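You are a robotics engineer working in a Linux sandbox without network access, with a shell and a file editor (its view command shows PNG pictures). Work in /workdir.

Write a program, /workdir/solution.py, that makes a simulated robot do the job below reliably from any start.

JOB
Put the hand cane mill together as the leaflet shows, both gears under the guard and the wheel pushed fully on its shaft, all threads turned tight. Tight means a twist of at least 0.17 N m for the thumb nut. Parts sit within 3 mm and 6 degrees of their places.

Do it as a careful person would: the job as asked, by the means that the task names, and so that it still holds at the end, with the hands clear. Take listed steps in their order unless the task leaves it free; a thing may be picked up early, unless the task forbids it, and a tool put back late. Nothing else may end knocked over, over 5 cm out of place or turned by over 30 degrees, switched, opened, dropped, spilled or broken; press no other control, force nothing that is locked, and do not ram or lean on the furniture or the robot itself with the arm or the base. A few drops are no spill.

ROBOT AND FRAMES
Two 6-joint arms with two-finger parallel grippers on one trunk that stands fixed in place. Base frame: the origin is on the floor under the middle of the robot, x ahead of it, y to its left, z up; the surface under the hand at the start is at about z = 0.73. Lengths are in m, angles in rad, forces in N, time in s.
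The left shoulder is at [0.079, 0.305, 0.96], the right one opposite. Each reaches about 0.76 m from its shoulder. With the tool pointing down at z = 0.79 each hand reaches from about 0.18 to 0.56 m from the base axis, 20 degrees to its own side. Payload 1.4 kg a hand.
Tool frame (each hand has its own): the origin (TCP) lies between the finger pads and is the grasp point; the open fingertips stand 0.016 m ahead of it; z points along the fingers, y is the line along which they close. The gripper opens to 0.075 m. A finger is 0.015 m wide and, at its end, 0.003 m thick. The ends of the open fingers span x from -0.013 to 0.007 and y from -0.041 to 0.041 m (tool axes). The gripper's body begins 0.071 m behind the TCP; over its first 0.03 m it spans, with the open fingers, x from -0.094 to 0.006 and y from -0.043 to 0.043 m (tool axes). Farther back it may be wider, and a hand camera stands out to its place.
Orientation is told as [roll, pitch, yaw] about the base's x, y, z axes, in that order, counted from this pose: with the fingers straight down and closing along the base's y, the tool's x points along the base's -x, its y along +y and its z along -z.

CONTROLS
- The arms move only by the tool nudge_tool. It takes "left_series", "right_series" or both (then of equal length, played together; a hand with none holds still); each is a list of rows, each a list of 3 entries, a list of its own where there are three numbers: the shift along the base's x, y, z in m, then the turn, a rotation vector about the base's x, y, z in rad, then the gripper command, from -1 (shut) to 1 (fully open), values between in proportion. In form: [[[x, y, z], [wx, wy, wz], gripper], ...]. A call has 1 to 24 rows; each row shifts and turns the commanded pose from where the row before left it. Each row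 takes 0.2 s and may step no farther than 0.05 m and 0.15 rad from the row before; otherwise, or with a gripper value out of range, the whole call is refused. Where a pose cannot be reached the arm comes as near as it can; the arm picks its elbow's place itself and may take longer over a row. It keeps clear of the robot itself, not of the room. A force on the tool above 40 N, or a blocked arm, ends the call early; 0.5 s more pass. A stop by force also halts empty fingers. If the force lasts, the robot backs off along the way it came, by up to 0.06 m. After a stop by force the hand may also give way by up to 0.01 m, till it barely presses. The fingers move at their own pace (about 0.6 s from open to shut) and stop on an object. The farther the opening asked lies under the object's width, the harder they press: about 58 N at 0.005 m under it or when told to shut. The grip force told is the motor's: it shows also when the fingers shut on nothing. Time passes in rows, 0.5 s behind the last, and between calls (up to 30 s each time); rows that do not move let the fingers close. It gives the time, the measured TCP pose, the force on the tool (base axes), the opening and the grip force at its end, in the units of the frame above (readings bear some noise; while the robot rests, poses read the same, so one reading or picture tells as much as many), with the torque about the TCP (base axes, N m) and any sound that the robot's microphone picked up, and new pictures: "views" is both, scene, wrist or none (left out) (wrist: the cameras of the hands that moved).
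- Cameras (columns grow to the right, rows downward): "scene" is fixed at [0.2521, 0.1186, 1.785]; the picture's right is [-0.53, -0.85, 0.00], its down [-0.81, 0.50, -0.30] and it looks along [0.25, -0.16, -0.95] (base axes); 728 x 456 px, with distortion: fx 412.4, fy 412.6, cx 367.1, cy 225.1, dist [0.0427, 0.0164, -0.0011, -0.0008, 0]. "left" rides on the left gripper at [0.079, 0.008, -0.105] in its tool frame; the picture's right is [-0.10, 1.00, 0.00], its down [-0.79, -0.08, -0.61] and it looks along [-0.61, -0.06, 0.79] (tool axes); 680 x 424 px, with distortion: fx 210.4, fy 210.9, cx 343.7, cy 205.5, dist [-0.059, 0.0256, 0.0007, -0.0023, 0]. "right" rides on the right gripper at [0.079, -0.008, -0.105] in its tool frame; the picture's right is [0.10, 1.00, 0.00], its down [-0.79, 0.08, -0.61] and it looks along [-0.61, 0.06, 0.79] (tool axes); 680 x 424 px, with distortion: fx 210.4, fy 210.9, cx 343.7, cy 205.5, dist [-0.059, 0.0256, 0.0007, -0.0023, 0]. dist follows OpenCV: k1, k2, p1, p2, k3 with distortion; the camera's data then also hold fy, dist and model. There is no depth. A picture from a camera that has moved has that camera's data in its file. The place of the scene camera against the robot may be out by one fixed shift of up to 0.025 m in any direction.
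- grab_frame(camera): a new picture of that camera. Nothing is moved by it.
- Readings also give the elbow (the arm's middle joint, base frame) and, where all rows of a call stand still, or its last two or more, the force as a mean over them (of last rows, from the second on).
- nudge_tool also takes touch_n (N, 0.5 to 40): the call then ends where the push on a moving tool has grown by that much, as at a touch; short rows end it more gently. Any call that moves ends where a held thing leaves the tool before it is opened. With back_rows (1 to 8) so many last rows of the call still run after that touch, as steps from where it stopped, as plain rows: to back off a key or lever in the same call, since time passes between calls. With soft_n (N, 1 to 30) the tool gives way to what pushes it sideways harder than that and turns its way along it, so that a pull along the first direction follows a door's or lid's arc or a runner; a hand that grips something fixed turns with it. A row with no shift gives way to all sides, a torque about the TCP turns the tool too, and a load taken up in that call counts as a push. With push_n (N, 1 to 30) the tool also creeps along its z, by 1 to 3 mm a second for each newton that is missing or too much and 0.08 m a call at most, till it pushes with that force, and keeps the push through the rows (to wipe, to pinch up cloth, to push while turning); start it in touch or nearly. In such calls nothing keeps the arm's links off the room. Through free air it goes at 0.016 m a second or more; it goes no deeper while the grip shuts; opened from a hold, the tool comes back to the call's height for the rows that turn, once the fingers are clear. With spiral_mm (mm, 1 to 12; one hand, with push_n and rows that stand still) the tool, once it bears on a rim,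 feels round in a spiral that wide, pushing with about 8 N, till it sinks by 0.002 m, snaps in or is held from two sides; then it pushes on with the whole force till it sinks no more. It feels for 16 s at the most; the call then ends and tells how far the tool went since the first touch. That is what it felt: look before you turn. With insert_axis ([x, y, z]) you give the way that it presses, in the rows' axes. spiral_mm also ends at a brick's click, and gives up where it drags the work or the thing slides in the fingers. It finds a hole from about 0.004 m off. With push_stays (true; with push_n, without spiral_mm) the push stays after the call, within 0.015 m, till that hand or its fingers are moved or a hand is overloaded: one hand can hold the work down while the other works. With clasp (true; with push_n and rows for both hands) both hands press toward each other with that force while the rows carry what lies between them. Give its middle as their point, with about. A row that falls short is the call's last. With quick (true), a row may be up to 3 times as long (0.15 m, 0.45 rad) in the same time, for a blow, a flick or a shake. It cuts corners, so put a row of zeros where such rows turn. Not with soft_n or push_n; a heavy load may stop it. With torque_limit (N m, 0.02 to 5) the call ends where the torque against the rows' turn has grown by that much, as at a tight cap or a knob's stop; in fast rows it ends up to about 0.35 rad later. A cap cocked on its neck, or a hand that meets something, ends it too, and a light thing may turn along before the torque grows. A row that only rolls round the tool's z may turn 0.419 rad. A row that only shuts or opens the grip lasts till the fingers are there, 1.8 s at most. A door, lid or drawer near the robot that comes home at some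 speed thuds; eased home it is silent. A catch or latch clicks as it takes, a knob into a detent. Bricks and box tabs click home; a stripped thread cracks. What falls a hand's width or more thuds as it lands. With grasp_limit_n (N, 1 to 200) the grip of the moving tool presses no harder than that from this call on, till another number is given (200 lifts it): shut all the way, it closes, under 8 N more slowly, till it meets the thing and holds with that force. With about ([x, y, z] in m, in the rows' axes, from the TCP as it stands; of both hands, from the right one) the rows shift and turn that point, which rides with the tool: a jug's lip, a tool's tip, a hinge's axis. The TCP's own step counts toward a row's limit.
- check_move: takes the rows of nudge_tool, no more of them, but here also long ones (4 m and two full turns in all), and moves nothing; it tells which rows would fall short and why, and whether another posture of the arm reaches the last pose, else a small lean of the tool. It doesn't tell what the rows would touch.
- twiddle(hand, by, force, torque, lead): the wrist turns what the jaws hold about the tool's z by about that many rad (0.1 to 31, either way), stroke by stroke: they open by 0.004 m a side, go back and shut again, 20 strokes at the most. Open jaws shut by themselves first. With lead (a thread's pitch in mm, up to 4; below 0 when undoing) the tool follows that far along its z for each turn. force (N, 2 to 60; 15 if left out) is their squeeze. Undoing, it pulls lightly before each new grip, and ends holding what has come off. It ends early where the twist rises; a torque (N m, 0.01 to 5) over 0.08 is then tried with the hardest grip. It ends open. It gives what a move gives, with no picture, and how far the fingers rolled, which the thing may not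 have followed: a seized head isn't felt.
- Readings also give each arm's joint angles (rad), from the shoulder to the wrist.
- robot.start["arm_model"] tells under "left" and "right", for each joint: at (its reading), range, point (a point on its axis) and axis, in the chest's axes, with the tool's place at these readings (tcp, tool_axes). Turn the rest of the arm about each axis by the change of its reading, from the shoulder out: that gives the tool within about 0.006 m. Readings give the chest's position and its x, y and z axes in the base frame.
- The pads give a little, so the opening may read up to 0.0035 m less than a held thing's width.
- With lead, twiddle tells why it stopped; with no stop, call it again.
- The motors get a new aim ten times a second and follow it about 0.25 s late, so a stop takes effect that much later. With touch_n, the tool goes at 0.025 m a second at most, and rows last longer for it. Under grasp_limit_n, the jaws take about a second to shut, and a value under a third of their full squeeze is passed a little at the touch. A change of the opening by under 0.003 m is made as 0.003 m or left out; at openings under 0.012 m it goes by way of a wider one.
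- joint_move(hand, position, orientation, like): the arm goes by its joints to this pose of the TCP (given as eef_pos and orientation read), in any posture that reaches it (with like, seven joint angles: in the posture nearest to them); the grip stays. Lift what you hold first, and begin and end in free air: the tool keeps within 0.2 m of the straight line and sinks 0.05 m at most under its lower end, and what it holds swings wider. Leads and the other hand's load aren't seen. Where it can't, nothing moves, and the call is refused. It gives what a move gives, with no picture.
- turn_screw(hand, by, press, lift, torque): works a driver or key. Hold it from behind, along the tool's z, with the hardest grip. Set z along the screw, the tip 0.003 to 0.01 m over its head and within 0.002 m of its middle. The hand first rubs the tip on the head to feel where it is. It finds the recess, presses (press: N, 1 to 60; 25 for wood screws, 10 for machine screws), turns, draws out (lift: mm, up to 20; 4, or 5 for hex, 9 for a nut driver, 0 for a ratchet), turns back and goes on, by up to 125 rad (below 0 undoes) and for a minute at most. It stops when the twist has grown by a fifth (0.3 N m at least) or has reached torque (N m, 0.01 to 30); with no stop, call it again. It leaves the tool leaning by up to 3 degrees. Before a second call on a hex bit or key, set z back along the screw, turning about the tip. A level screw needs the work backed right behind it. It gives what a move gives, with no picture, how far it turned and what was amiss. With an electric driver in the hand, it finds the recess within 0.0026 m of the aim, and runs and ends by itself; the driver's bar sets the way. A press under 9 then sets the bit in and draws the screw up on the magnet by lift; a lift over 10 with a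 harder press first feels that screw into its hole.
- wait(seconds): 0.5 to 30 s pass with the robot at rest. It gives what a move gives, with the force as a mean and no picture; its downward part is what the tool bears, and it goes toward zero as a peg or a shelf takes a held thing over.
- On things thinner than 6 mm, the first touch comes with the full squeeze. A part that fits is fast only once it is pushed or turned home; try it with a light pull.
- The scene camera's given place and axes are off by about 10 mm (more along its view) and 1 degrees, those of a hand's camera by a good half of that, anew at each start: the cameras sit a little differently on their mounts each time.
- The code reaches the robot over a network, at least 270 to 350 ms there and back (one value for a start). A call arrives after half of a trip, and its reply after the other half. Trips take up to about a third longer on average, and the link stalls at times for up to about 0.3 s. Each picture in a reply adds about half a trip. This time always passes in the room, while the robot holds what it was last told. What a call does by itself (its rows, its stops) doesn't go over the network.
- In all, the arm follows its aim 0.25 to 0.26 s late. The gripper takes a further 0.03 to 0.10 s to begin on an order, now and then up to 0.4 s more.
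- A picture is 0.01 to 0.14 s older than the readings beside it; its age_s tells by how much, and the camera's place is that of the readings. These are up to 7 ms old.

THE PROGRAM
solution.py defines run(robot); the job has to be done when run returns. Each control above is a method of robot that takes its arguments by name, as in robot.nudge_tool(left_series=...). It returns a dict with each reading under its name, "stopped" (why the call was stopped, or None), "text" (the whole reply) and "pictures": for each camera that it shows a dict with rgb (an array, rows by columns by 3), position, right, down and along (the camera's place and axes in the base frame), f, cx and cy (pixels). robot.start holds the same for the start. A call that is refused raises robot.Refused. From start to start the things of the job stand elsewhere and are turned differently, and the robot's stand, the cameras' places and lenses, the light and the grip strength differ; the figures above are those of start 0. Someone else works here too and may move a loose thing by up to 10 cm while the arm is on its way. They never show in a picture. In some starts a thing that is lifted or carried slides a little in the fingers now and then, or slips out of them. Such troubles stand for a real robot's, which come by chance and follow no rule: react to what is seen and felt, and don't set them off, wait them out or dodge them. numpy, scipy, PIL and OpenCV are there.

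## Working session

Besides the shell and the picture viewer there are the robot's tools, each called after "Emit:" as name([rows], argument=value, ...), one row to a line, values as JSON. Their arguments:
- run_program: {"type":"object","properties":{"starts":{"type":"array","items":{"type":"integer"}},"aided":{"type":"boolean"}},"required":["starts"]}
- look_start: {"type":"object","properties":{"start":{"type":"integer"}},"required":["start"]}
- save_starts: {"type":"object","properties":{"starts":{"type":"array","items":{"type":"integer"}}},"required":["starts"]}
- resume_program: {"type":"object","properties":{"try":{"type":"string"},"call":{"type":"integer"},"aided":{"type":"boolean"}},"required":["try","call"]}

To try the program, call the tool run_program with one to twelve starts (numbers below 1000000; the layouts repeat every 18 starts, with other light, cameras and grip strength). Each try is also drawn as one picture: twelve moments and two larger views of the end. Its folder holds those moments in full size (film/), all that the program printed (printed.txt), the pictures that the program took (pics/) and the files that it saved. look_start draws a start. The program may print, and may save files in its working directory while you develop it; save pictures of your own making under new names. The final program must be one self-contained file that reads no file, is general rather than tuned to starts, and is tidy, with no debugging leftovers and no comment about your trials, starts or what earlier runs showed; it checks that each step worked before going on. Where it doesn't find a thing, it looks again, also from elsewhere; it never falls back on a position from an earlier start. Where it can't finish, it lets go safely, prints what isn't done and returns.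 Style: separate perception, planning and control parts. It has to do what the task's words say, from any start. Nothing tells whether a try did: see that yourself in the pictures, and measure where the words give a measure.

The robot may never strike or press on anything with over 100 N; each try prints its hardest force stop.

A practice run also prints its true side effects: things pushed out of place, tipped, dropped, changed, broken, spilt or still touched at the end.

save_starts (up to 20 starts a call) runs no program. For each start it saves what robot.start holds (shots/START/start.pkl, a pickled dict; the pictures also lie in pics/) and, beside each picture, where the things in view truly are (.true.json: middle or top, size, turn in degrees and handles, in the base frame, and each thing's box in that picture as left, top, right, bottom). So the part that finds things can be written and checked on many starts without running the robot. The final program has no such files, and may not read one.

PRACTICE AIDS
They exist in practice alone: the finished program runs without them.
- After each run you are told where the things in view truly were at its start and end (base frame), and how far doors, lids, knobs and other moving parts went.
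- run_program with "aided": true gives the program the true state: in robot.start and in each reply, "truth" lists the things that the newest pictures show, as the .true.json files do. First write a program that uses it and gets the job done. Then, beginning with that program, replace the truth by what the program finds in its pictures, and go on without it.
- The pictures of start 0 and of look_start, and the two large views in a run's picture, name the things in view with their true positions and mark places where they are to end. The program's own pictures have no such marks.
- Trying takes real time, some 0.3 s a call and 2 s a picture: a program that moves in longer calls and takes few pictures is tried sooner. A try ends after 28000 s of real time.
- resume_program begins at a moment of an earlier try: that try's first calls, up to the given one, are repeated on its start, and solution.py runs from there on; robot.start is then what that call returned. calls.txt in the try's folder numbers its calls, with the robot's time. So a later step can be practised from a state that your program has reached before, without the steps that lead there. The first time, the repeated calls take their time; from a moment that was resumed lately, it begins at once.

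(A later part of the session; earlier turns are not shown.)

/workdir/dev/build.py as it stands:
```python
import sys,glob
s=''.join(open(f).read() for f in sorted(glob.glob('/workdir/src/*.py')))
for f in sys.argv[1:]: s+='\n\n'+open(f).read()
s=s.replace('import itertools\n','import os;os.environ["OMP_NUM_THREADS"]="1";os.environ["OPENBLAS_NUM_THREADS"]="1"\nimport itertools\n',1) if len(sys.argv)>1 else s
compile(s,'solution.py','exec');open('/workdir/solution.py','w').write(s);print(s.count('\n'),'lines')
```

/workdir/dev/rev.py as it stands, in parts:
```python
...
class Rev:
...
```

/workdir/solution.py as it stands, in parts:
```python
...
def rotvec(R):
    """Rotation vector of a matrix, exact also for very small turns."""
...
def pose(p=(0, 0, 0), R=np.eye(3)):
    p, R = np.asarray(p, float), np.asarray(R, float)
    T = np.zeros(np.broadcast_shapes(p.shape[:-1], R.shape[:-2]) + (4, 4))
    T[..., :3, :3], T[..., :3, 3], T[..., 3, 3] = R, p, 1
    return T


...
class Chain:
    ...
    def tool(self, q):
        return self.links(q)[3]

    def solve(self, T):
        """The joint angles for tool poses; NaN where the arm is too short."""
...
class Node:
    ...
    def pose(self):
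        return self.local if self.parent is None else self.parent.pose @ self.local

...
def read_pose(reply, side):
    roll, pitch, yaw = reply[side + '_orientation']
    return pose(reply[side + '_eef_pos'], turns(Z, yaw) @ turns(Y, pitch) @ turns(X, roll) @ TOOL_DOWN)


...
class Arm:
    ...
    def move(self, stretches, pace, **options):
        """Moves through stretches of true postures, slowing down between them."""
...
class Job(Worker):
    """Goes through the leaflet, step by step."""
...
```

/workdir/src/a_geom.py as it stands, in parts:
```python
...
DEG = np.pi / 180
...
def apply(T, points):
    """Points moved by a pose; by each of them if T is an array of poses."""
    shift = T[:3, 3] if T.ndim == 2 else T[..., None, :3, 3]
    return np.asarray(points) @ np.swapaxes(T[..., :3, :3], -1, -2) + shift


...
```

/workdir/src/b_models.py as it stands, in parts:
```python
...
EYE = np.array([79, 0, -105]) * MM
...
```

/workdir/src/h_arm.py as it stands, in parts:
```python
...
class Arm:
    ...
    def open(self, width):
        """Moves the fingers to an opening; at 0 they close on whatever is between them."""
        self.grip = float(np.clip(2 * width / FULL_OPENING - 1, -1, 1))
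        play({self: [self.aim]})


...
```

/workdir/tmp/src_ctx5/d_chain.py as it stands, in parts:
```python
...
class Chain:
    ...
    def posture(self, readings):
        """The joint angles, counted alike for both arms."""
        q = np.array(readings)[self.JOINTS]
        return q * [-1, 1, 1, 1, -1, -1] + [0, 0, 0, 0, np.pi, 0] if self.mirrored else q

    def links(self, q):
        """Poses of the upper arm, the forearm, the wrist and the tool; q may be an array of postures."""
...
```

```bash
cd /workdir && ls runs/017_start7 | head -30; sed -n '1020,1024p' runs/017_start7/calls.txt; cat > tmp/t.py <<'E'
exec(open('/workdir/dev/rev.py').read())
np.set_printoptions(precision=1,suppress=True,linewidth=200)
for run,side,calls in (('017_start7','left',[929,985,1007,1010,1011,1015,1022,1025,1037,1045,1046,1047]),('017_start6','left',[324,325,326,327,329,330,331,965,966,968,970]),):
    R=Rev(run);ch=R.W.tools[side].chain;print(ch.low/DEG,ch.high/DEG,ch.base[:3,3])
    for m in R.moves:
        if m['call'] in calls:
            r=m['reply'];q=ch.posture(r[side+'_joint angles']);L=ch.links(q)
            print(m['call'],len(m['args'][side+'_series']),'t %.1f'%r['clock'],q/DEG,'elbow',L[1][:3,3]*1e3,'wrist',L[2][:3,3]*1e3,'tcp',L[3][:3,3]*1e3,'z',L[3][:3,2],'eye',apply(L[3],EYE)*1e3)
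print([k for k in r])
E
python tmp/t.py
```

```text
calls.txt
ck_0.pkl
ck_1.pkl
ck_10.pkl
ck_11.pkl
ck_12.pkl
ck_2.pkl
ck_3.pkl
ck_4.pkl
ck_5.pkl
ck_6.pkl
ck_7.pkl
ck_8.pkl
ck_9.pkl
ck_end.pkl
ck_fail.pkl
ck_survey.pkl
film
film.png
log.pkl
log.txt
pics
printed.txt
solution.py
1020 3045.5 s grab_frame
1021 3048.7 s nudge_tool
1022 3051.2 s nudge_tool
1023 3053.2 s nudge_tool
1024 3054.7 s nudge_tool
[-148.   -88.    23.7  -88.     2.  -118. ] [173. 118. 175.  88. 178. 118.] [0.1 0.3 1. ]
929 6 t 2854.1 [ 67.1  36.3  92.3  50.8 107.3 -81.1] elbow [ 128.6  137.6 1172.5] wrist [ 217.6  -73.3 1066.4] tcp [299.6 -33.6 846.5] z [ 0.3  0.1 -1. ] eye [334.2  -4.4 969.8]
985 3 t 2975.2 [ 71.1  40.7  92.4  49.5 117.3 -76.9] elbow [ 122.2  118.3 1160. ] wrist [ 193.3  -89.7 1036.4] tcp [295.3 -34.7 834.9] z [ 0.4  0.2 -0.9] eye [310.5 -16.7 964.1]
1007 5 t 3022.2 [ 71.6  42.   91.4  50.3 118.5 -75.8] elbow [ 122.   113.4 1156. ] wrist [ 191.   -94.7 1031.3] tcp [294.5 -35.5 832.6] z [ 0.4  0.2 -0.9] eye [307.3 -19.6 962.3]
1010 6 t 3029.2 [ 73.3  45.   89.8  52.  124.3 -72.5] elbow [ 119.4  102.2 1146.6] wrist [ 181.5 -104.9 1016.6] tcp [294.3 -34.2 831.7] z [ 0.5  0.3 -0.8] eye [294.9 -25.3 962.8]
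1011 6 t 3030.7 [ 73.3  45.   89.8  52.  124.3 -72.5] elbow [ 119.4  102.2 1146.6] wrist [ 181.5 -104.9 1016.6] tcp [294.3 -34.2 831.7] z [ 0.5  0.3 -0.8] eye [294.9 -25.3 962.8]
1015 3 t 3038.8 [ 73.2  45.   89.6  52.  124.1 -72.4] elbow [ 119.6  102.2 1146.6] wrist [ 182.  -105.2 1017.3] tcp [294.5 -34.9 831.8] z [ 0.5  0.3 -0.8] eye [295.3 -25.5 962.9]
1022 6 t 3051.2 [ 73.2  44.7  89.5  51.3 119.3 -72.4] elbow [ 119.3  103.1 1147.5] wrist [ 182.  -105.1 1019.7] tcp [285.7 -40.4 823.3] z [ 0.4  0.2 -0.9] eye [296.1 -25.3 953.4]
1025 10 t 3056.3 [ 73.2  44.8  89.6  51.  119.2 -72.4] elbow [ 119.4  102.8 1147.1] wrist [ 182.  -105.  1018.5] tcp [285.5 -40.5 821.8] z [ 0.4  0.2 -0.9] eye [296.1 -25.2 951.9]
1037 16 t 3092.2 [ 73.5  44.4  89.3  51.2 118.6 -72.4] elbow [ 118.1  103.7 1148.4] wrist [ 180.  -105.8 1022.4] tcp [283.  -43.6 824.3] z [ 0.4  0.2 -0.9] eye [294.6 -26.9 954.1]
1045 16 t 3107.0 [ 73.4  44.3  89.6  51.2 118.6 -72.7] elbow [ 118.3  104.2 1148.8] wrist [ 180.6 -104.8 1022.1] tcp [283.4 -42.1 824.1] z [ 0.4  0.2 -0.9] eye [295.3 -26.1 954. ]
1046 15 t 3111.2 [ 71.   41.9  96.3  53.2 122.1 -89.1] elbow [ 123.9  114.5 1156.4] wrist [ 191.6  -82.2 1013.7] tcp [297.8  -4.9 826.1] z [ 0.4  0.3 -0.8] eye [316.4 -24.6 954.7]
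1047 15 t 3115.5 [  67.6   43.5  110.9   51.   143.2 -103.8] elbow [ 136.8  113.5 1151.4] wrist [197.6 -34.3 956.3] tcp [325.3  72.6 825.7] z [ 0.6  0.5 -0.5] eye [316.9  -7.  930. ]
[-148.   -88.    23.8  -88.     2.  -118. ] [173. 118. 175.  88. 178. 118.] [0.1 0.3 1. ]
324 1 t 927.0 [ 55.8  45.5  70.2  68.7  96.8 -75.5] elbow [ 177.   127.8 1145.1] wrist [ 315.6  -76.4 1093. ] tcp [350.7 -17.8 860.4] z [ 0.1  0.1 -1. ] eye [397.   27.1 974.9]
325 24 t 933.4 [ 64.1 -25.5  68.3  80.3 141.3 -55.6] elbow [  19.2  384.4 1198.3] wrist [  72.6  274.2 1418.8] tcp [ 258.5  240.1 1316.3] z [ 0.9 -0.1 -0.3] eye [ 168.3  331.9 1342.5]
326 24 t 935.1 [ 57.4 -20.   71.4  83.6 132.2 -45.2] elbow [  22.2  359.3 1208.1] wrist [ 105.1  229.5 1407.8] tcp [ 274.   215.6 1261.3] z [ 0.8 -0.1 -0.5] eye [ 184.4  301.9 1303.6]
327 9 t 938.1 [ 46.1 -30.1 122.4  45.1 122.2 -54.7] elbow [ -17.8  381.1 1188.5] wrist [ 153.5  202.8 1238.6] tcp [ 318.   203.4 1077.4] z [ 0.8 -0.  -0.6] eye [ 236.   286.8 1137.2]
329 5 t 941.5 [ 46.2 -30.2 122.8  45.  122.1 -54.8] elbow [ -18.   381.5 1188.2] wrist [ 153.2  202.9 1237. ] tcp [ 317.4  203.3 1075.5] z [ 0.8 -0.  -0.6] eye [ 235.8  286.9 1135.7]
330 24 t 947.4 [ 37.7  -9.9 141.2  27.  123.5 -20.5] elbow [  39.9  315.7 1220.1] wrist [ 216.8  178.8 1103.6] tcp [310.4 238.6 898.7] z [ 0.6  0.2 -0.8] eye [204.6 276.5 966.8]
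331 24 t 952.6 [ 30.4  11.1 150.1  16.6 118.    1.7] elbow [ 121.1  264.2 1219.1] wrist [ 238.1  195.4 1006.4] tcp [246.3 279.7 783.5] z [ 0.3  0.4 -0.9] eye [149.2 277.2 872.1]
965 1 t 3163.3 [38.2 17.7 93.2 74.6 85.8 81.8] elbow [ 138.8  238.  1211.5] wrist [ 335.3   83.1 1180. ] tcp [278.1  57.3 945.2] z [-0.1  0.  -1. ] eye [ 234.2    2.5 1056.2]
966 15 t 3167.4 [41.8 24.9 85.3 73.5 82.1 -2.2] elbow [ 157.8  212.5 1199.4] wrist [ 344.5   45.3 1171. ] tcp [286.   69.2 935.5] z [-0.1 -0.1 -1. ] eye [ 244.   130.2 1044. ]
968 6 t 3170.9 [41.4 24.4 88.9 70.2 81.4 -2.3] elbow [ 156.8  214.6 1200.4] wrist [ 343.2   50.  1158.5] tcp [284.   71.4 923. ] z [-0.1 -0.1 -1. ] eye [ 242.2  133.5 1031. ]
970 9 t 3176.1 [45.3 28.1 84.5 74.6 87.5 -6.8] elbow [ 161.4  197.5 1192.9] wrist [ 336.6   20.2 1154.2] tcp [283.5  71.  921.3] z [-0.1  0.1 -1. ] eye [ 247.9  126.8 1034.8]
['stopped', 'clock', 'left_eef_pos', 'left_orientation', 'left_ft_force', 'left_torque', 'left_grip_width', 'left_grasp_force', 'left_joint angles', 'left_elbow', 'right_eef_pos', 'right_orientation', 'right_ft_force', 'right_torque', 'right_grip_width', 'right_grasp_force', 'right_joint angles', 'right_elbow', "left joints allow a turn about the tool's z of", 'chest position', 'chest axes', 'stops so far', 'truth']
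```

```bash
cd /workdir && cat > tmp/t.py <<'E'
exec(open('/workdir/dev/rev.py').read())
np.set_printoptions(precision=1,suppress=True,linewidth=200)
R=Rev('017_start6');ch=R.W.tools['left'].chain
ms={m['call']:m for m in R.moves}
T=read_pose(ms[324]['reply'],'left');k=0
for c in (325,326,327):
    for row in ms[c]['args']['left_series']:
        T=pose(T[:3,3]+row[0],Rotation.from_rotvec(row[1]).as_matrix()@T[:3,:3]);k+=1
        if k%3==0: q=ch.solve(T);print(c,k,q/DEG,ch.links(q)[2][:3,3]*1e3)
print(R.L['start']['arm_model']['left']); print([k for k in R.L['start']])
E
python tmp/t.py
cat > dev/ex11.py <<'E'
def run(robot):
    np.set_printoptions(precision=1,suppress=True,linewidth=200)
    w=Job(robot);arm=w.arms[0];ch=arm.chain
    def rows(qs):
        P=ch.tool(np.array([arm.aim]+list(qs)))
        return [[(B[:3,3]-A[:3,3]).tolist(),rotvec(B[:3,:3]@A[:3,:3].T).tolist(),1] for A,B in zip(P,P[1:])]
    q=np.array([70,42,90,52,120,-72])*DEG
    r=robot.check_move(left_series=rows(list(np.linspace(arm.aim,q,8)[1:])+[q+np.r_[k*DEG,0,0,0,0,0] for k in range(1,12)]));print({k:v for k,v in r.items() if k!='pictures'})
    arm.move([[q]],0.03);print(arm.reply['text'])
    arm.move([[q+np.r_[9*DEG,0,0,0,0,0]]],0.01);print(arm.reply['text'],arm.tool.q/DEG)
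    arm.move([[q]],0.01);print(arm.reply['text'][:200],arm.tool.q/DEG)
    robot.grab_frame(camera='right')
E
cp solution.py tmp/sol_full.py; python dev/build.py dev/ex11.py
```

```text
325 3 [ 57.   37.6  69.7  71.2 102.1 -72.8] [ 295.8  -63.  1153.4]
325 6 [ 58.5  27.5  69.2  74.3 108.9 -69.4] [ 264.6  -34.6 1225.1]
325 9 [ 60.1  17.4  68.7  77.5 115.8 -66. ] [ 228.8    5.9 1288.6]
325 12 [ 61.7   7.2  68.2  80.6 122.6 -62.5] [ 190.3   57.7 1341.8]
325 15 [ 63.3  -3.   67.6  83.7 129.6 -59. ] [ 150.6  119.5 1382.7]
325 18 [ 64.9 -13.2  67.1  86.9 136.5 -55.5] [ 111.7  189.4 1409.8]
325 21 [ 66.6 -23.5  66.7  90.1 143.6 -52. ] [  75.2  264.9 1421.9]
325 24 [ 63.  -21.   67.6  90.2 137.9 -47.8] [  88.1  244.9 1418.4]
326 27 [ 54.3 -12.5  69.8  89.9 122.9 -39. ] [ 139.7  189.  1400.5]
326 30 [ 45.9  -4.1  72.   89.8 108.4 -30.3] [ 202.9  152.5 1371.2]
326 33 [ 40.    1.8  73.5  89.6  98.2 -24.1] [ 251.7  139.2 1344. ]
326 36 [ 36.6   9.   68.6  86.2  98.6 -12.7] [ 290.8  128.3 1331.9]
326 39 [32.3 18.1 62.5 81.7 99.1  1.8] [ 342.1  121.3 1310.2]
326 42 [28.  27.2 56.4 77.1 99.7 16.3] [ 393.3  122.4 1281.6]
326 45 [ 24.7  34.4  51.6  73.6 100.1  27.7] [ 431.9  129.  1254.7]
326 48 [24.5 42.6 49.4 68.9 99.8 27.4] [ 465.3  114.9 1205.8]
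327 51 [24.3 52.8 46.7 62.9 99.4 27. ] [ 499.   101.2 1138.2]
327 54 [24.2 62.9 44.  57.  99.  26.6] [ 522.4   92.4 1066.5]
327 57 [24.1 67.3 42.9 54.4 98.8 26.4] [ 529.4   90.1 1033.4]
{'at': [-0.24225, 0.11065, 0.0, 1.7558, 1.27444, 1.57743, -0.2351], 'range': [[-2.58309, 3.01942], [-1.53589, 2.05949], [0.0, 0.0], [0.03491, 3.05433], [-1.53589, 1.53589], [0.03491, 3.10669], [-2.05949, 2.05949]], 'point': [[0.06, 0.3, -0.0409], [0.0794, 0.3048, 0.0], [0.0794, 0.3048, 0.0], [0.1077, 0.3118, 0.2624], [0.3522, 0.3722, 0.2484], [0.3906, 0.3817, 0.1745], [0.3522, 0.3725, 0.1391]], 'axis': [[0.0, 0.0, -1.0], [-0.24, 0.9708, 0.0], [0.0, 0.0, 0.0], [-0.24, 0.9708, 0.0], [-0.24, 0.9708, 0.0], [0.9708, 0.24, 0.0009], [0.0007, -0.0067, 1.0]], 'slides': [False, False, False, False, False, False, False], 'tcp': [0.3081, 0.373, 0.0082], 'tool_axes': [[-1.0, -0.0072, 0.0007], [-0.0072, 1.0, 0.0067], [-0.0007, 0.0067, -1.0]]}
['stopped', 'text', 'clock', 'left_eef_pos', 'left_orientation', 'left_ft_force', 'left_torque', 'left_grip_width', 'left_grasp_force', 'left_joint angles', 'left_elbow', 'right_eef_pos', 'right_orientation', 'right_ft_force', 'right_torque', 'right_grip_width', 'right_grasp_force', 'right_joint angles', 'right_elbow', 'chest position', 'chest axes', 'truth', 'pictures', 'arm_model']
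2682 lines
```

Emit:
run_program(starts=[7], aided=true)

```text
start 7: the program ran to its end; ended at 11 s after 5 calls; force stops 0; side effects: none; picture: runs/018_start7/film.png
truly, at the start (base frame, m): cane mill frame middle [0.501, 0.013, 0.809], turned -75.0 degrees; juice pan middle [0.635, 0.405, 0.746], turned -90.0 degrees; half bearing middle [0.468, 0.167, 0.742], turned -62.0 degrees; double bearing middle [0.442, 0.305, 0.759], turned -90.0 degrees; half bearing middle [0.442, 0.37, 0.748], turned -90.0 degrees; half bearing middle [0.442, -0.186, 0.748], turned -89.0 degrees; double bearing middle [0.443, -0.251, 0.759], turned -89.0 degrees; half bearing middle [0.444, -0.316, 0.748], turned -89.0 degrees; short roller middle [0.521, 0.386, 0.767], turned 180.0 degrees; long roller middle [0.522, -0.278, 0.767], turned -179.0 degrees; gear guard middle [0.65, 0.268, 0.808], turned -90.0 degrees; mill top plate middle [0.638, -0.368, 0.747], turned 1.0 degrees; hand wheel middle [0.64, -0.225, 0.765], turned 61.0 degrees; feed chute middle [0.584, 0.227, 0.752], turned 96.0 degrees; thumb nut middle [0.442, 0.435, 0.749], turned -90.0 degrees; thumb nut middle [0.445, -0.381, 0.749], turned -89.0 degrees
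truly, at the end (base frame, m): cane mill frame middle [0.501, 0.013, 0.809], turned -75.0 degrees; juice pan middle [0.635, 0.405, 0.746], turned -90.0 degrees; half bearing middle [0.468, 0.167, 0.742], turned -62.0 degrees; double bearing middle [0.442, 0.305, 0.759], turned -90.0 degrees; half bearing middle [0.442, 0.37, 0.748], turned -90.0 degrees; half bearing middle [0.442, -0.186, 0.748], turned -89.0 degrees; double bearing middle [0.443, -0.251, 0.759], turned -89.0 degrees; half bearing middle [0.444, -0.316, 0.748], turned -89.0 degrees; short roller middle [0.521, 0.386, 0.767], turned 180.0 degrees; long roller middle [0.522, -0.278, 0.767], turned -179.0 degrees; gear guard middle [0.65, 0.268, 0.808], turned -90.0 degrees; mill top plate middle [0.638, -0.368, 0.747], turned 1.0 degrees; hand wheel middle [0.64, -0.225, 0.765], turned 61.0 degrees; feed chute middle [0.584, 0.227, 0.752], turned 96.0 degrees; thumb nut middle [0.442, 0.435, 0.749], turned -90.0 degrees; thumb nut middle [0.445, -0.381, 0.749], turned -89.0 degrees
4, -0.225, 0.765], 'size': [0.124, 0.121, 0.058], 'yaw': 61.0, 'tilt': 0, 'foot_top_z': [0.736, 0.794]}, {'name': 'feed chute', 'centre': [0.584, 0.227, 0.752], 'size': [0.036, 0.062, 0.078], 'yaw': 96.0, 'tilt': 85, 'foot_top_z': [0.731, 0.773]}, {'name': 'thumb nut', 'centre': [0.442, 0.435, 0.749], 'size': [0.025, 0.025, 0.027], 'yaw': -90.0, 'tilt': 0, 'foot_top_z': [0.736, 0.763]}, {'name': 'thumb nut', 'centre': [0.445, -0.381, 0.749], 'size': [0.025, 0.025, 0.027], 'yaw': -89.0, 'tilt': 0, 'foot_top_z': [0.736, 0.763]}]}
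clock: 5.7
left_eef_pos: [0.3057, -0.0265, 0.8425]
left_orientation: [0.101, 0.511, -2.464]
left_ft_force: [-0.6, 3.2, 0.1]
left_torque: [0.0, 0.04, 0.02]
left_grip_width: 0.075
left_grasp_force: 0.2
left_joint angles: [1.22, 0.728, 0.0, 1.571, 0.915, 2.087, -1.251]
left_elbow: [0.1271, 0.1161, 1.157]
right_eef_pos: [0.3294, -0.2174, 0.9684]
right_orientation: [0.007, -0.002, 0.003]
right_ft_force: [0.5, 0.5, 0.5]
right_torque: [0.0, -0.04, 0.01]
right_grip_width: 0.075
right_grasp_force: 0.2
right_joint angles: [0.255, 0.195, 0.0, 1.656, 1.286, 1.564, 0.251]
right_elbow: [0.129, -0.2821, 1.219]
left joints allow a turn about the tool's z of: [0.698, -1.396]
chest position: [-0.0001, 0.0001, 0.9598]
chest axes: [[1.0, 0.0, 0.0], [0.0, 1.0, 0.0], [0.0, 0.0, 1.0]]
clock: 7.2
left_eef_pos: [0.2951, -0.0349, 0.8408]
left_orientation: [0.103, 0.513, -2.501]
left_ft_force: [0.4, -1.2, 0.1]
left_torque: [-0.01, 0.0, 0.05]
left_grip_width: 0.075
left_grasp_force: 0.0
left_joint angles: [1.253, 0.73, 0.0, 1.574, 0.904, 2.089, -1.257]
left_elbow: [0.121, 0.1139, 1.1568]
left hand out of reach, approached as far as the arm can: row 3 (row 3: the arm would meet the robot's body; short by 0.005 m and 0.017 rad)
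right_eef_pos: [0.3294, -0.2174, 0.9684]
right_orientation: [0.007, -0.002, 0.003]
right_ft_force: [0.4, 0.6, 0.0]
right_torque: [0.04, -0.01, -0.02]
right_grip_width: 0.075
right_grasp_force: 0.0
right_joint angles: [0.255, 0.195, 0.0, 1.656, 1.286, 1.564, 0.251]
right_elbow: [0.129, -0.2821, 1.219]
left joints allow a turn about the tool's z of: [0.698, -1.92]
chest position: [-0.0001, 0.0001, 0.9598]
chest axes: [[1.0, 0.0, 0.0], [0.0, 1.0, 0.0], [0.0, 0.0, 1.0]] [ 71.8  41.8  90.2  51.8 119.7 -72. ]
clock: 10.0
left_eef_pos: [0.347, -0.001, 0.8409]
left_orientation: [0.101, 0.515, -2.349]
left_ft_force: [-0.9, -0.3, -0.7]
left_torque: [-0.01, 0.03, 0.01]
left_grip_width: 0.075
left_grasp_force: 0 [ 63.   43.3  87.6  53.  119.8 -72.1]
```

```bash
cd /workdir && head -c 1500 runs/018_start7/printed.txt; echo; cat > tmp/t.py <<'E'
exec(open('/workdir/dev/rev.py').read())
np.set_printoptions(precision=1,suppress=True,linewidth=200)
R=Rev('017_start6');ch=R.W.tools['left'].chain
ms={m['call']:m for m in R.moves}
T=read_pose(ms[965]['reply'],'left');k=0
for c in (966,):
    for row in ms[c]['args']['left_series']:
        T=pose(T[:3,3]+row[0],Rotation.from_rotvec(row[1]).as_matrix()@T[:3,:3]);k+=1
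        if k%2==0: q=ch.solve(T);print(c,k,q/DEG,ch.links(q)[2][:3,3]*1e3)
E
python tmp/t.py
```

```text
{'stopped': None, 'text': "left hand would fall short: row 10, 11, 12, 13, 14, 15, 16, 17, 18 (row 10: the arm would meet the robot's body; short by 0.007 m and 0.017 rad; no clear posture reaches the last pose from here; it does with the tool turned by [0.07, 0.244, 0.07] rad about the base axes)", 'left hand would fall short': "row 10, 11, 12, 13, 14, 15, 16, 17, 18 (row 10: the arm would meet the robot's body; short by 0.007 m and 0.017 rad; no clear posture reaches the last pose from here; it does with the tool turned by [0.07, 0.244, 0.07] rad about the base axes)", 'truth': [{'name': 'cane mill frame', 'centre': [0.501, 0.013, 0.809], 'size': [0.2, 0.17, 0.159], 'yaw': -75.0, 'tilt': 0, 'foot_top_z': [0.73, 0.889]}, {'name': 'juice pan', 'centre': [0.635, 0.405, 0.746], 'size': [0.085, 0.1, 0.02], 'yaw': -90.0, 'tilt': 0, 'foot_top_z': [0.736, 0.756]}, {'name': 'half bearing', 'centre': [0.468, 0.167, 0.742], 'size': [0.023, 0.04, 0.024], 'yaw': -62.0, 'tilt': 0, 'foot_top_z': [0.73, 0.754]}, {'name': 'double bearing', 'centre': [0.442, 0.305, 0.759], 'size': [0.023, 0.04, 0.046], 'yaw': -90.0, 'tilt': 0, 'foot_top_z': [0.736, 0.782]}, {'name': 'half bearing', 'centre': [0.442, 0.37, 0.748], 'size': [0.023, 0.04, 0.024], 'yaw': -90.0, 'tilt': 180, 'foot_top_z': [0.736, 0.76]}, {'name': 'half bearing', 'centre': [0.442, -0.186, 0.748], 'size': [0.023, 0.04, 0.024], 'yaw': -89.0, 'tilt': 0, 'foot_top_z': [0.736, 0.76]}, {'name': 'double bearing', 'centre': [0.443, -0.251,
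966 2 [38.5 17.9 93.1 73.7 85.4 72.9] [ 334.6   81.1 1179.4]
966 4 [39.  18.5 92.7 72.8 84.7 59.5] [ 335.    77.6 1177.9]
966 6 [39.4 19.4 91.9 72.2 83.9 46.1] [ 336.3   73.  1176.3]
966 8 [39.9 20.6 90.6 72.  83.2 32.7] [ 338.3   67.2 1174.6]
966 10 [40.5 22.1 88.9 72.2 82.6 19.5] [ 340.8   60.  1172.9]
966 12 [41.3 23.8 86.9 72.8 82.1  6.3] [ 343.2   51.4 1171.2]
966 14 [41.8 25.1 85.3 73.3 81.9 -2.6] [ 344.8   44.9 1170.1]
```

View /workdir/runs/018_start7/film.png

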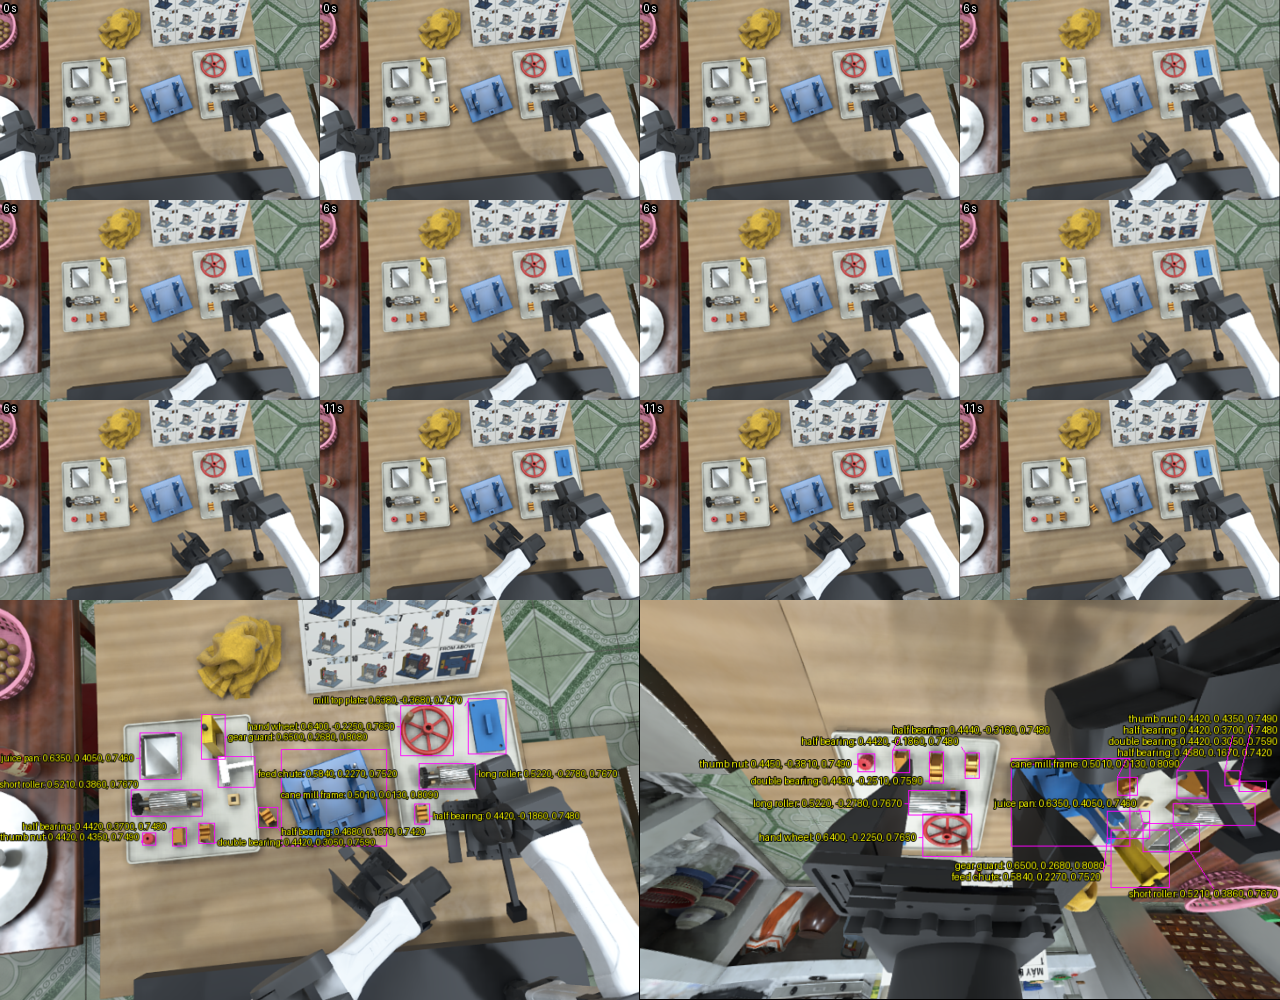

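```bash
cd /workdir; wc -l src/*.py; ls runs; df -h /workdir | tail -1
```

```text
   298 src/a_geom.py
   221 src/b_models.py
   225 src/c_vision.py
    79 src/d_chain.py
   139 src/e_estimate.py
   345 src/f_world.py
   555 src/g_planner.py
   162 src/h_arm.py
   422 src/i_skills.py
   221 src/j_job.py
  2667 total
002_start17
003_start16
004_start12
004_start16
004_start7
005_start12
005_start7
006_start16
007_start12
007_start7
008_start7
009_start0
009_start4
010_start7
011_start1
011_start3
012_start1
012_start3
013_start3
014_start3
015_start3
016_start3
017_start0
017_start10
017_start12
017_start14
017_start15
017_start2
017_start4
017_start5
017_start6
017_start7
017_start8
017_start9
018_start7
/dev/vda        252G  4.7G   77G   6% /
```

```bash
cd /workdir; cat src/h_arm.py
```

```text
# ======================================================================================
# Control: moving the arms
# ======================================================================================
class Trouble(Exception):
    """A step did not go as planned."""


def play(aims, **options):
    """Plays joint aims, one a row, for one arm or both; raises Trouble if the robot stops short."""
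    first = next(iter(aims))
    for i in range(0, len(aims[first]), 24):
        series = {}
        for arm, rows in aims.items():
            poses = arm.chain.tool(np.array([arm.aim] + list(rows[i:i + 24])))
            series[arm.side + '_series'] = [[(B[:3, 3] - A[:3, 3]).tolist(), rotvec(B[:3, :3] @ A[:3, :3].T).tolist(),
                                             arm.grip] for A, B in zip(poses, poses[1:])]
            arm.aim = rows[i:i + 24][-1]
        reply = first.call('nudge_tool', **series, **options)
        if reply['stopped'] or 'now the measured' in reply['text']:
            for arm in aims:
                arm.restart()
            raise Trouble(f'the {first.side} arm stopped: {reply["stopped"]}')


class Arm:
    """Drives one soft arm to true poses. Its aim leads them by what it gives under its load and by a learnt trim."""
    STIFFNESS = np.array([450, 450, 450, 14, 14, 14.0])

    def __init__(self, robot, world, side):
        self.robot, self.world, self.side = robot, world, side
        self.tool = world.tools[side]
        self.chain = self.tool.chain
        self.reply, self.grip, self.held_width = robot.start, 1.0, 0.0
        self.restart()

    @property
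    def load(self):
        return self.world.load_of(self.tool)

    @property
    def emptied(self):
        """Whether the load has slipped out of the fingers."""
        return bool(self.load) and self.tool.opening < self.held_width / 2

    def restart(self):
        """Goes on from where the arm is, after the robot itself has moved or stopped it."""
        self.aim, self.goal, self.trim = self.tool.q, self.tool.q, np.zeros(6)

    def call(self, control, **arguments):
        try:
            self.reply = getattr(self.robot, control)(**arguments)
        except self.robot.Refused as refusal:
            self.restart()
            raise Trouble(f'the robot refused: {refusal}')
        self.world.follow(self.reply)
        return self.reply

    def aim_for(self, posture):
        self.goal = q = self.tool.reading_for(posture)
        sag = (self.chain.gravity(q, self.tool.load) - self.chain.gravity(q, 0)) / self.STIFFNESS if self.tool.load else 0
        return q - sag + self.trim

    def timing(self, path, pace):
        """When, in rows of at most pace metres, each posture of a path is reached."""
        poses = self.chain.tool(path)
        turn = norm((poses[1:, :3, :3] - poses[:-1, :3, :3]).reshape(-1, 9)) / 2 ** 0.5
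        length = np.maximum(norm(np.diff(poses[:, :3, 3], axis=0)) / pace, turn / min(0.13, 8 * pace))
        return np.r_[0, np.cumsum(length + 1e-9)]

    @staticmethod
    def rows(path, time):
        """The path, cut into rows that begin and end gently."""
        share = np.ones(int(time[-1]) + (3 if time[-1] > 1.5 else 1))
        share[[0, -1]] = 0.35
        return list(np.array([np.interp(np.cumsum(share) / share.sum() * time[-1], time, q) for q in path.T]).T)

    def move(self, stretches, pace, **options):
        """Moves through stretches of true postures, slowing down between them."""
        aims = [self.aim]
        for stretch in stretches:
            path = aims[-1:] + [self.aim_for(q) for q in stretch]
            path = np.vstack(path[:1] + [posture_line(a, b, 0.02)[1:] for a, b in zip(path, path[1:])])
            aims += self.rows(path, self.timing(path, pace))
        play({self: aims[1:] + aims[-1:]}, **options)

    def postures(self, poses):
        postures = self.chain.solve(np.array(poses))
        if self.chain.room(postures).min() < 1.0 * DEG or abs(np.diff(postures, axis=0)).max(initial=0) > 0.7:
            raise Trouble(f'the {self.side} arm cannot reach there')
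        return postures

    def glide(self, poses, pace=0.012, **options):
        """Moves the tool along straight lines through the poses."""
        path = []
        for A, B in zip([self.tool.pose] + list(poses), poses):
            step = step_between(A, B)
            count = int(max(norm(step[:3]) / 0.015, norm(step[3:]) / 0.08)) + 1
            path += [blend(A, B, k / count) for k in range(1, count + 1)]
        self.move([self.postures(path)], pace, **options)

    def travel(self, T):
        """Goes to a tool pose by a way that is clear of everything known."""
        goal, body = self.chain.solve(T), self.load
        load = apply(body.local, body.kind.shape.skin(8)) if body else np.zeros((0, 3))
        path = self.chain.room(goal).min() > 0 and find_path(
            self.chain, free_space(self.world, self.tool), self.tool.posture, goal, self.tool.opening, load)
        if not path:
            raise Trouble(f'the {self.side} arm finds no free way')
        self.trim = np.zeros(6)
        self.move([[q] for q in path[1:]], 0.03)

    def park(self):
        if norm(self.tool.posture - self.tool.home) > 0.15:
            self.travel(self.chain.tool(self.tool.home))

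    def lag(self):
        """The shift by which the tool has fallen short of its last goal."""
        goal, now = self.chain.tool(np.array([self.goal, self.tool.q]))
        return goal[:3, 3] - now[:3, 3]

    def learn(self, gain):
        """Trims the aim by a share of what the last move, made through free air, has fallen short."""
        self.trim = self.trim + gain * (self.goal - self.tool.q)
        self.goal = self.goal + gain * (self.tool.q - self.goal)

    def miss(self, T, point=(0, 0, 0)):
        """How far a point of the tool is from where it would be at T, with a little added for the turn."""
        return norm(apply(T, point) - apply(self.tool.pose, point)) + 0.03 * norm(step_between(T, self.tool.pose)[3:])

    def settle(self, T, back, tolerance, point=(0, 0, 0), tries=4):
        """Comes to a pose in free air. Each try ends with the same short approach, so friction acts alike in each."""
        for k in range(tries):
            if self.miss(T, point) < tolerance:
                break
            self.move([[q] for q in self.postures([shifted(T, d * MM * back) for d in (5, 3, 1, 0)])], 0.008)
            self.learn(0.9 if self.miss(T, point) > 2 * MM else 0.6)

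    def advance(self, start, direction, distance, step, firmness):
        """Goes along a line from start, in steps, till it is held back by firmness; gives how far it got."""
        for gone in np.linspace(0, distance, int(np.ceil(distance / step)) + 1)[1:]:
            self.glide([shifted(start, gone * direction)], pace=0.005)
            if self.lag() @ direction > firmness:
                break
        return (self.tool.pose - start)[:3, 3] @ direction

    def relax(self):
        """Stops pressing on whatever the tool touches."""
        self.move([[self.tool.posture]], 0.01)

    def open(self, width):
        """Moves the fingers to an opening; at 0 they close on whatever is between them."""
        self.grip = float(np.clip(2 * width / FULL_OPENING - 1, -1, 1))
        play({self: [self.aim]})


def glide_together(arms, grasps, way, pace=0.01):
    """Moves a thing that both hands hold, at the grasps, through a way of close poses."""
    paths = [np.array([arm.aim] + [arm.aim_for(q) for q in arm.postures(way @ grasp)]) for arm, grasp in zip(arms, grasps)]
    time = np.r_[0, np.cumsum(np.max([np.diff(arm.timing(path, pace)) for arm, path in zip(arms, paths)], axis=0))]
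    play({arm: arm.rows(path, time) for arm, path in zip(arms, paths)})
```

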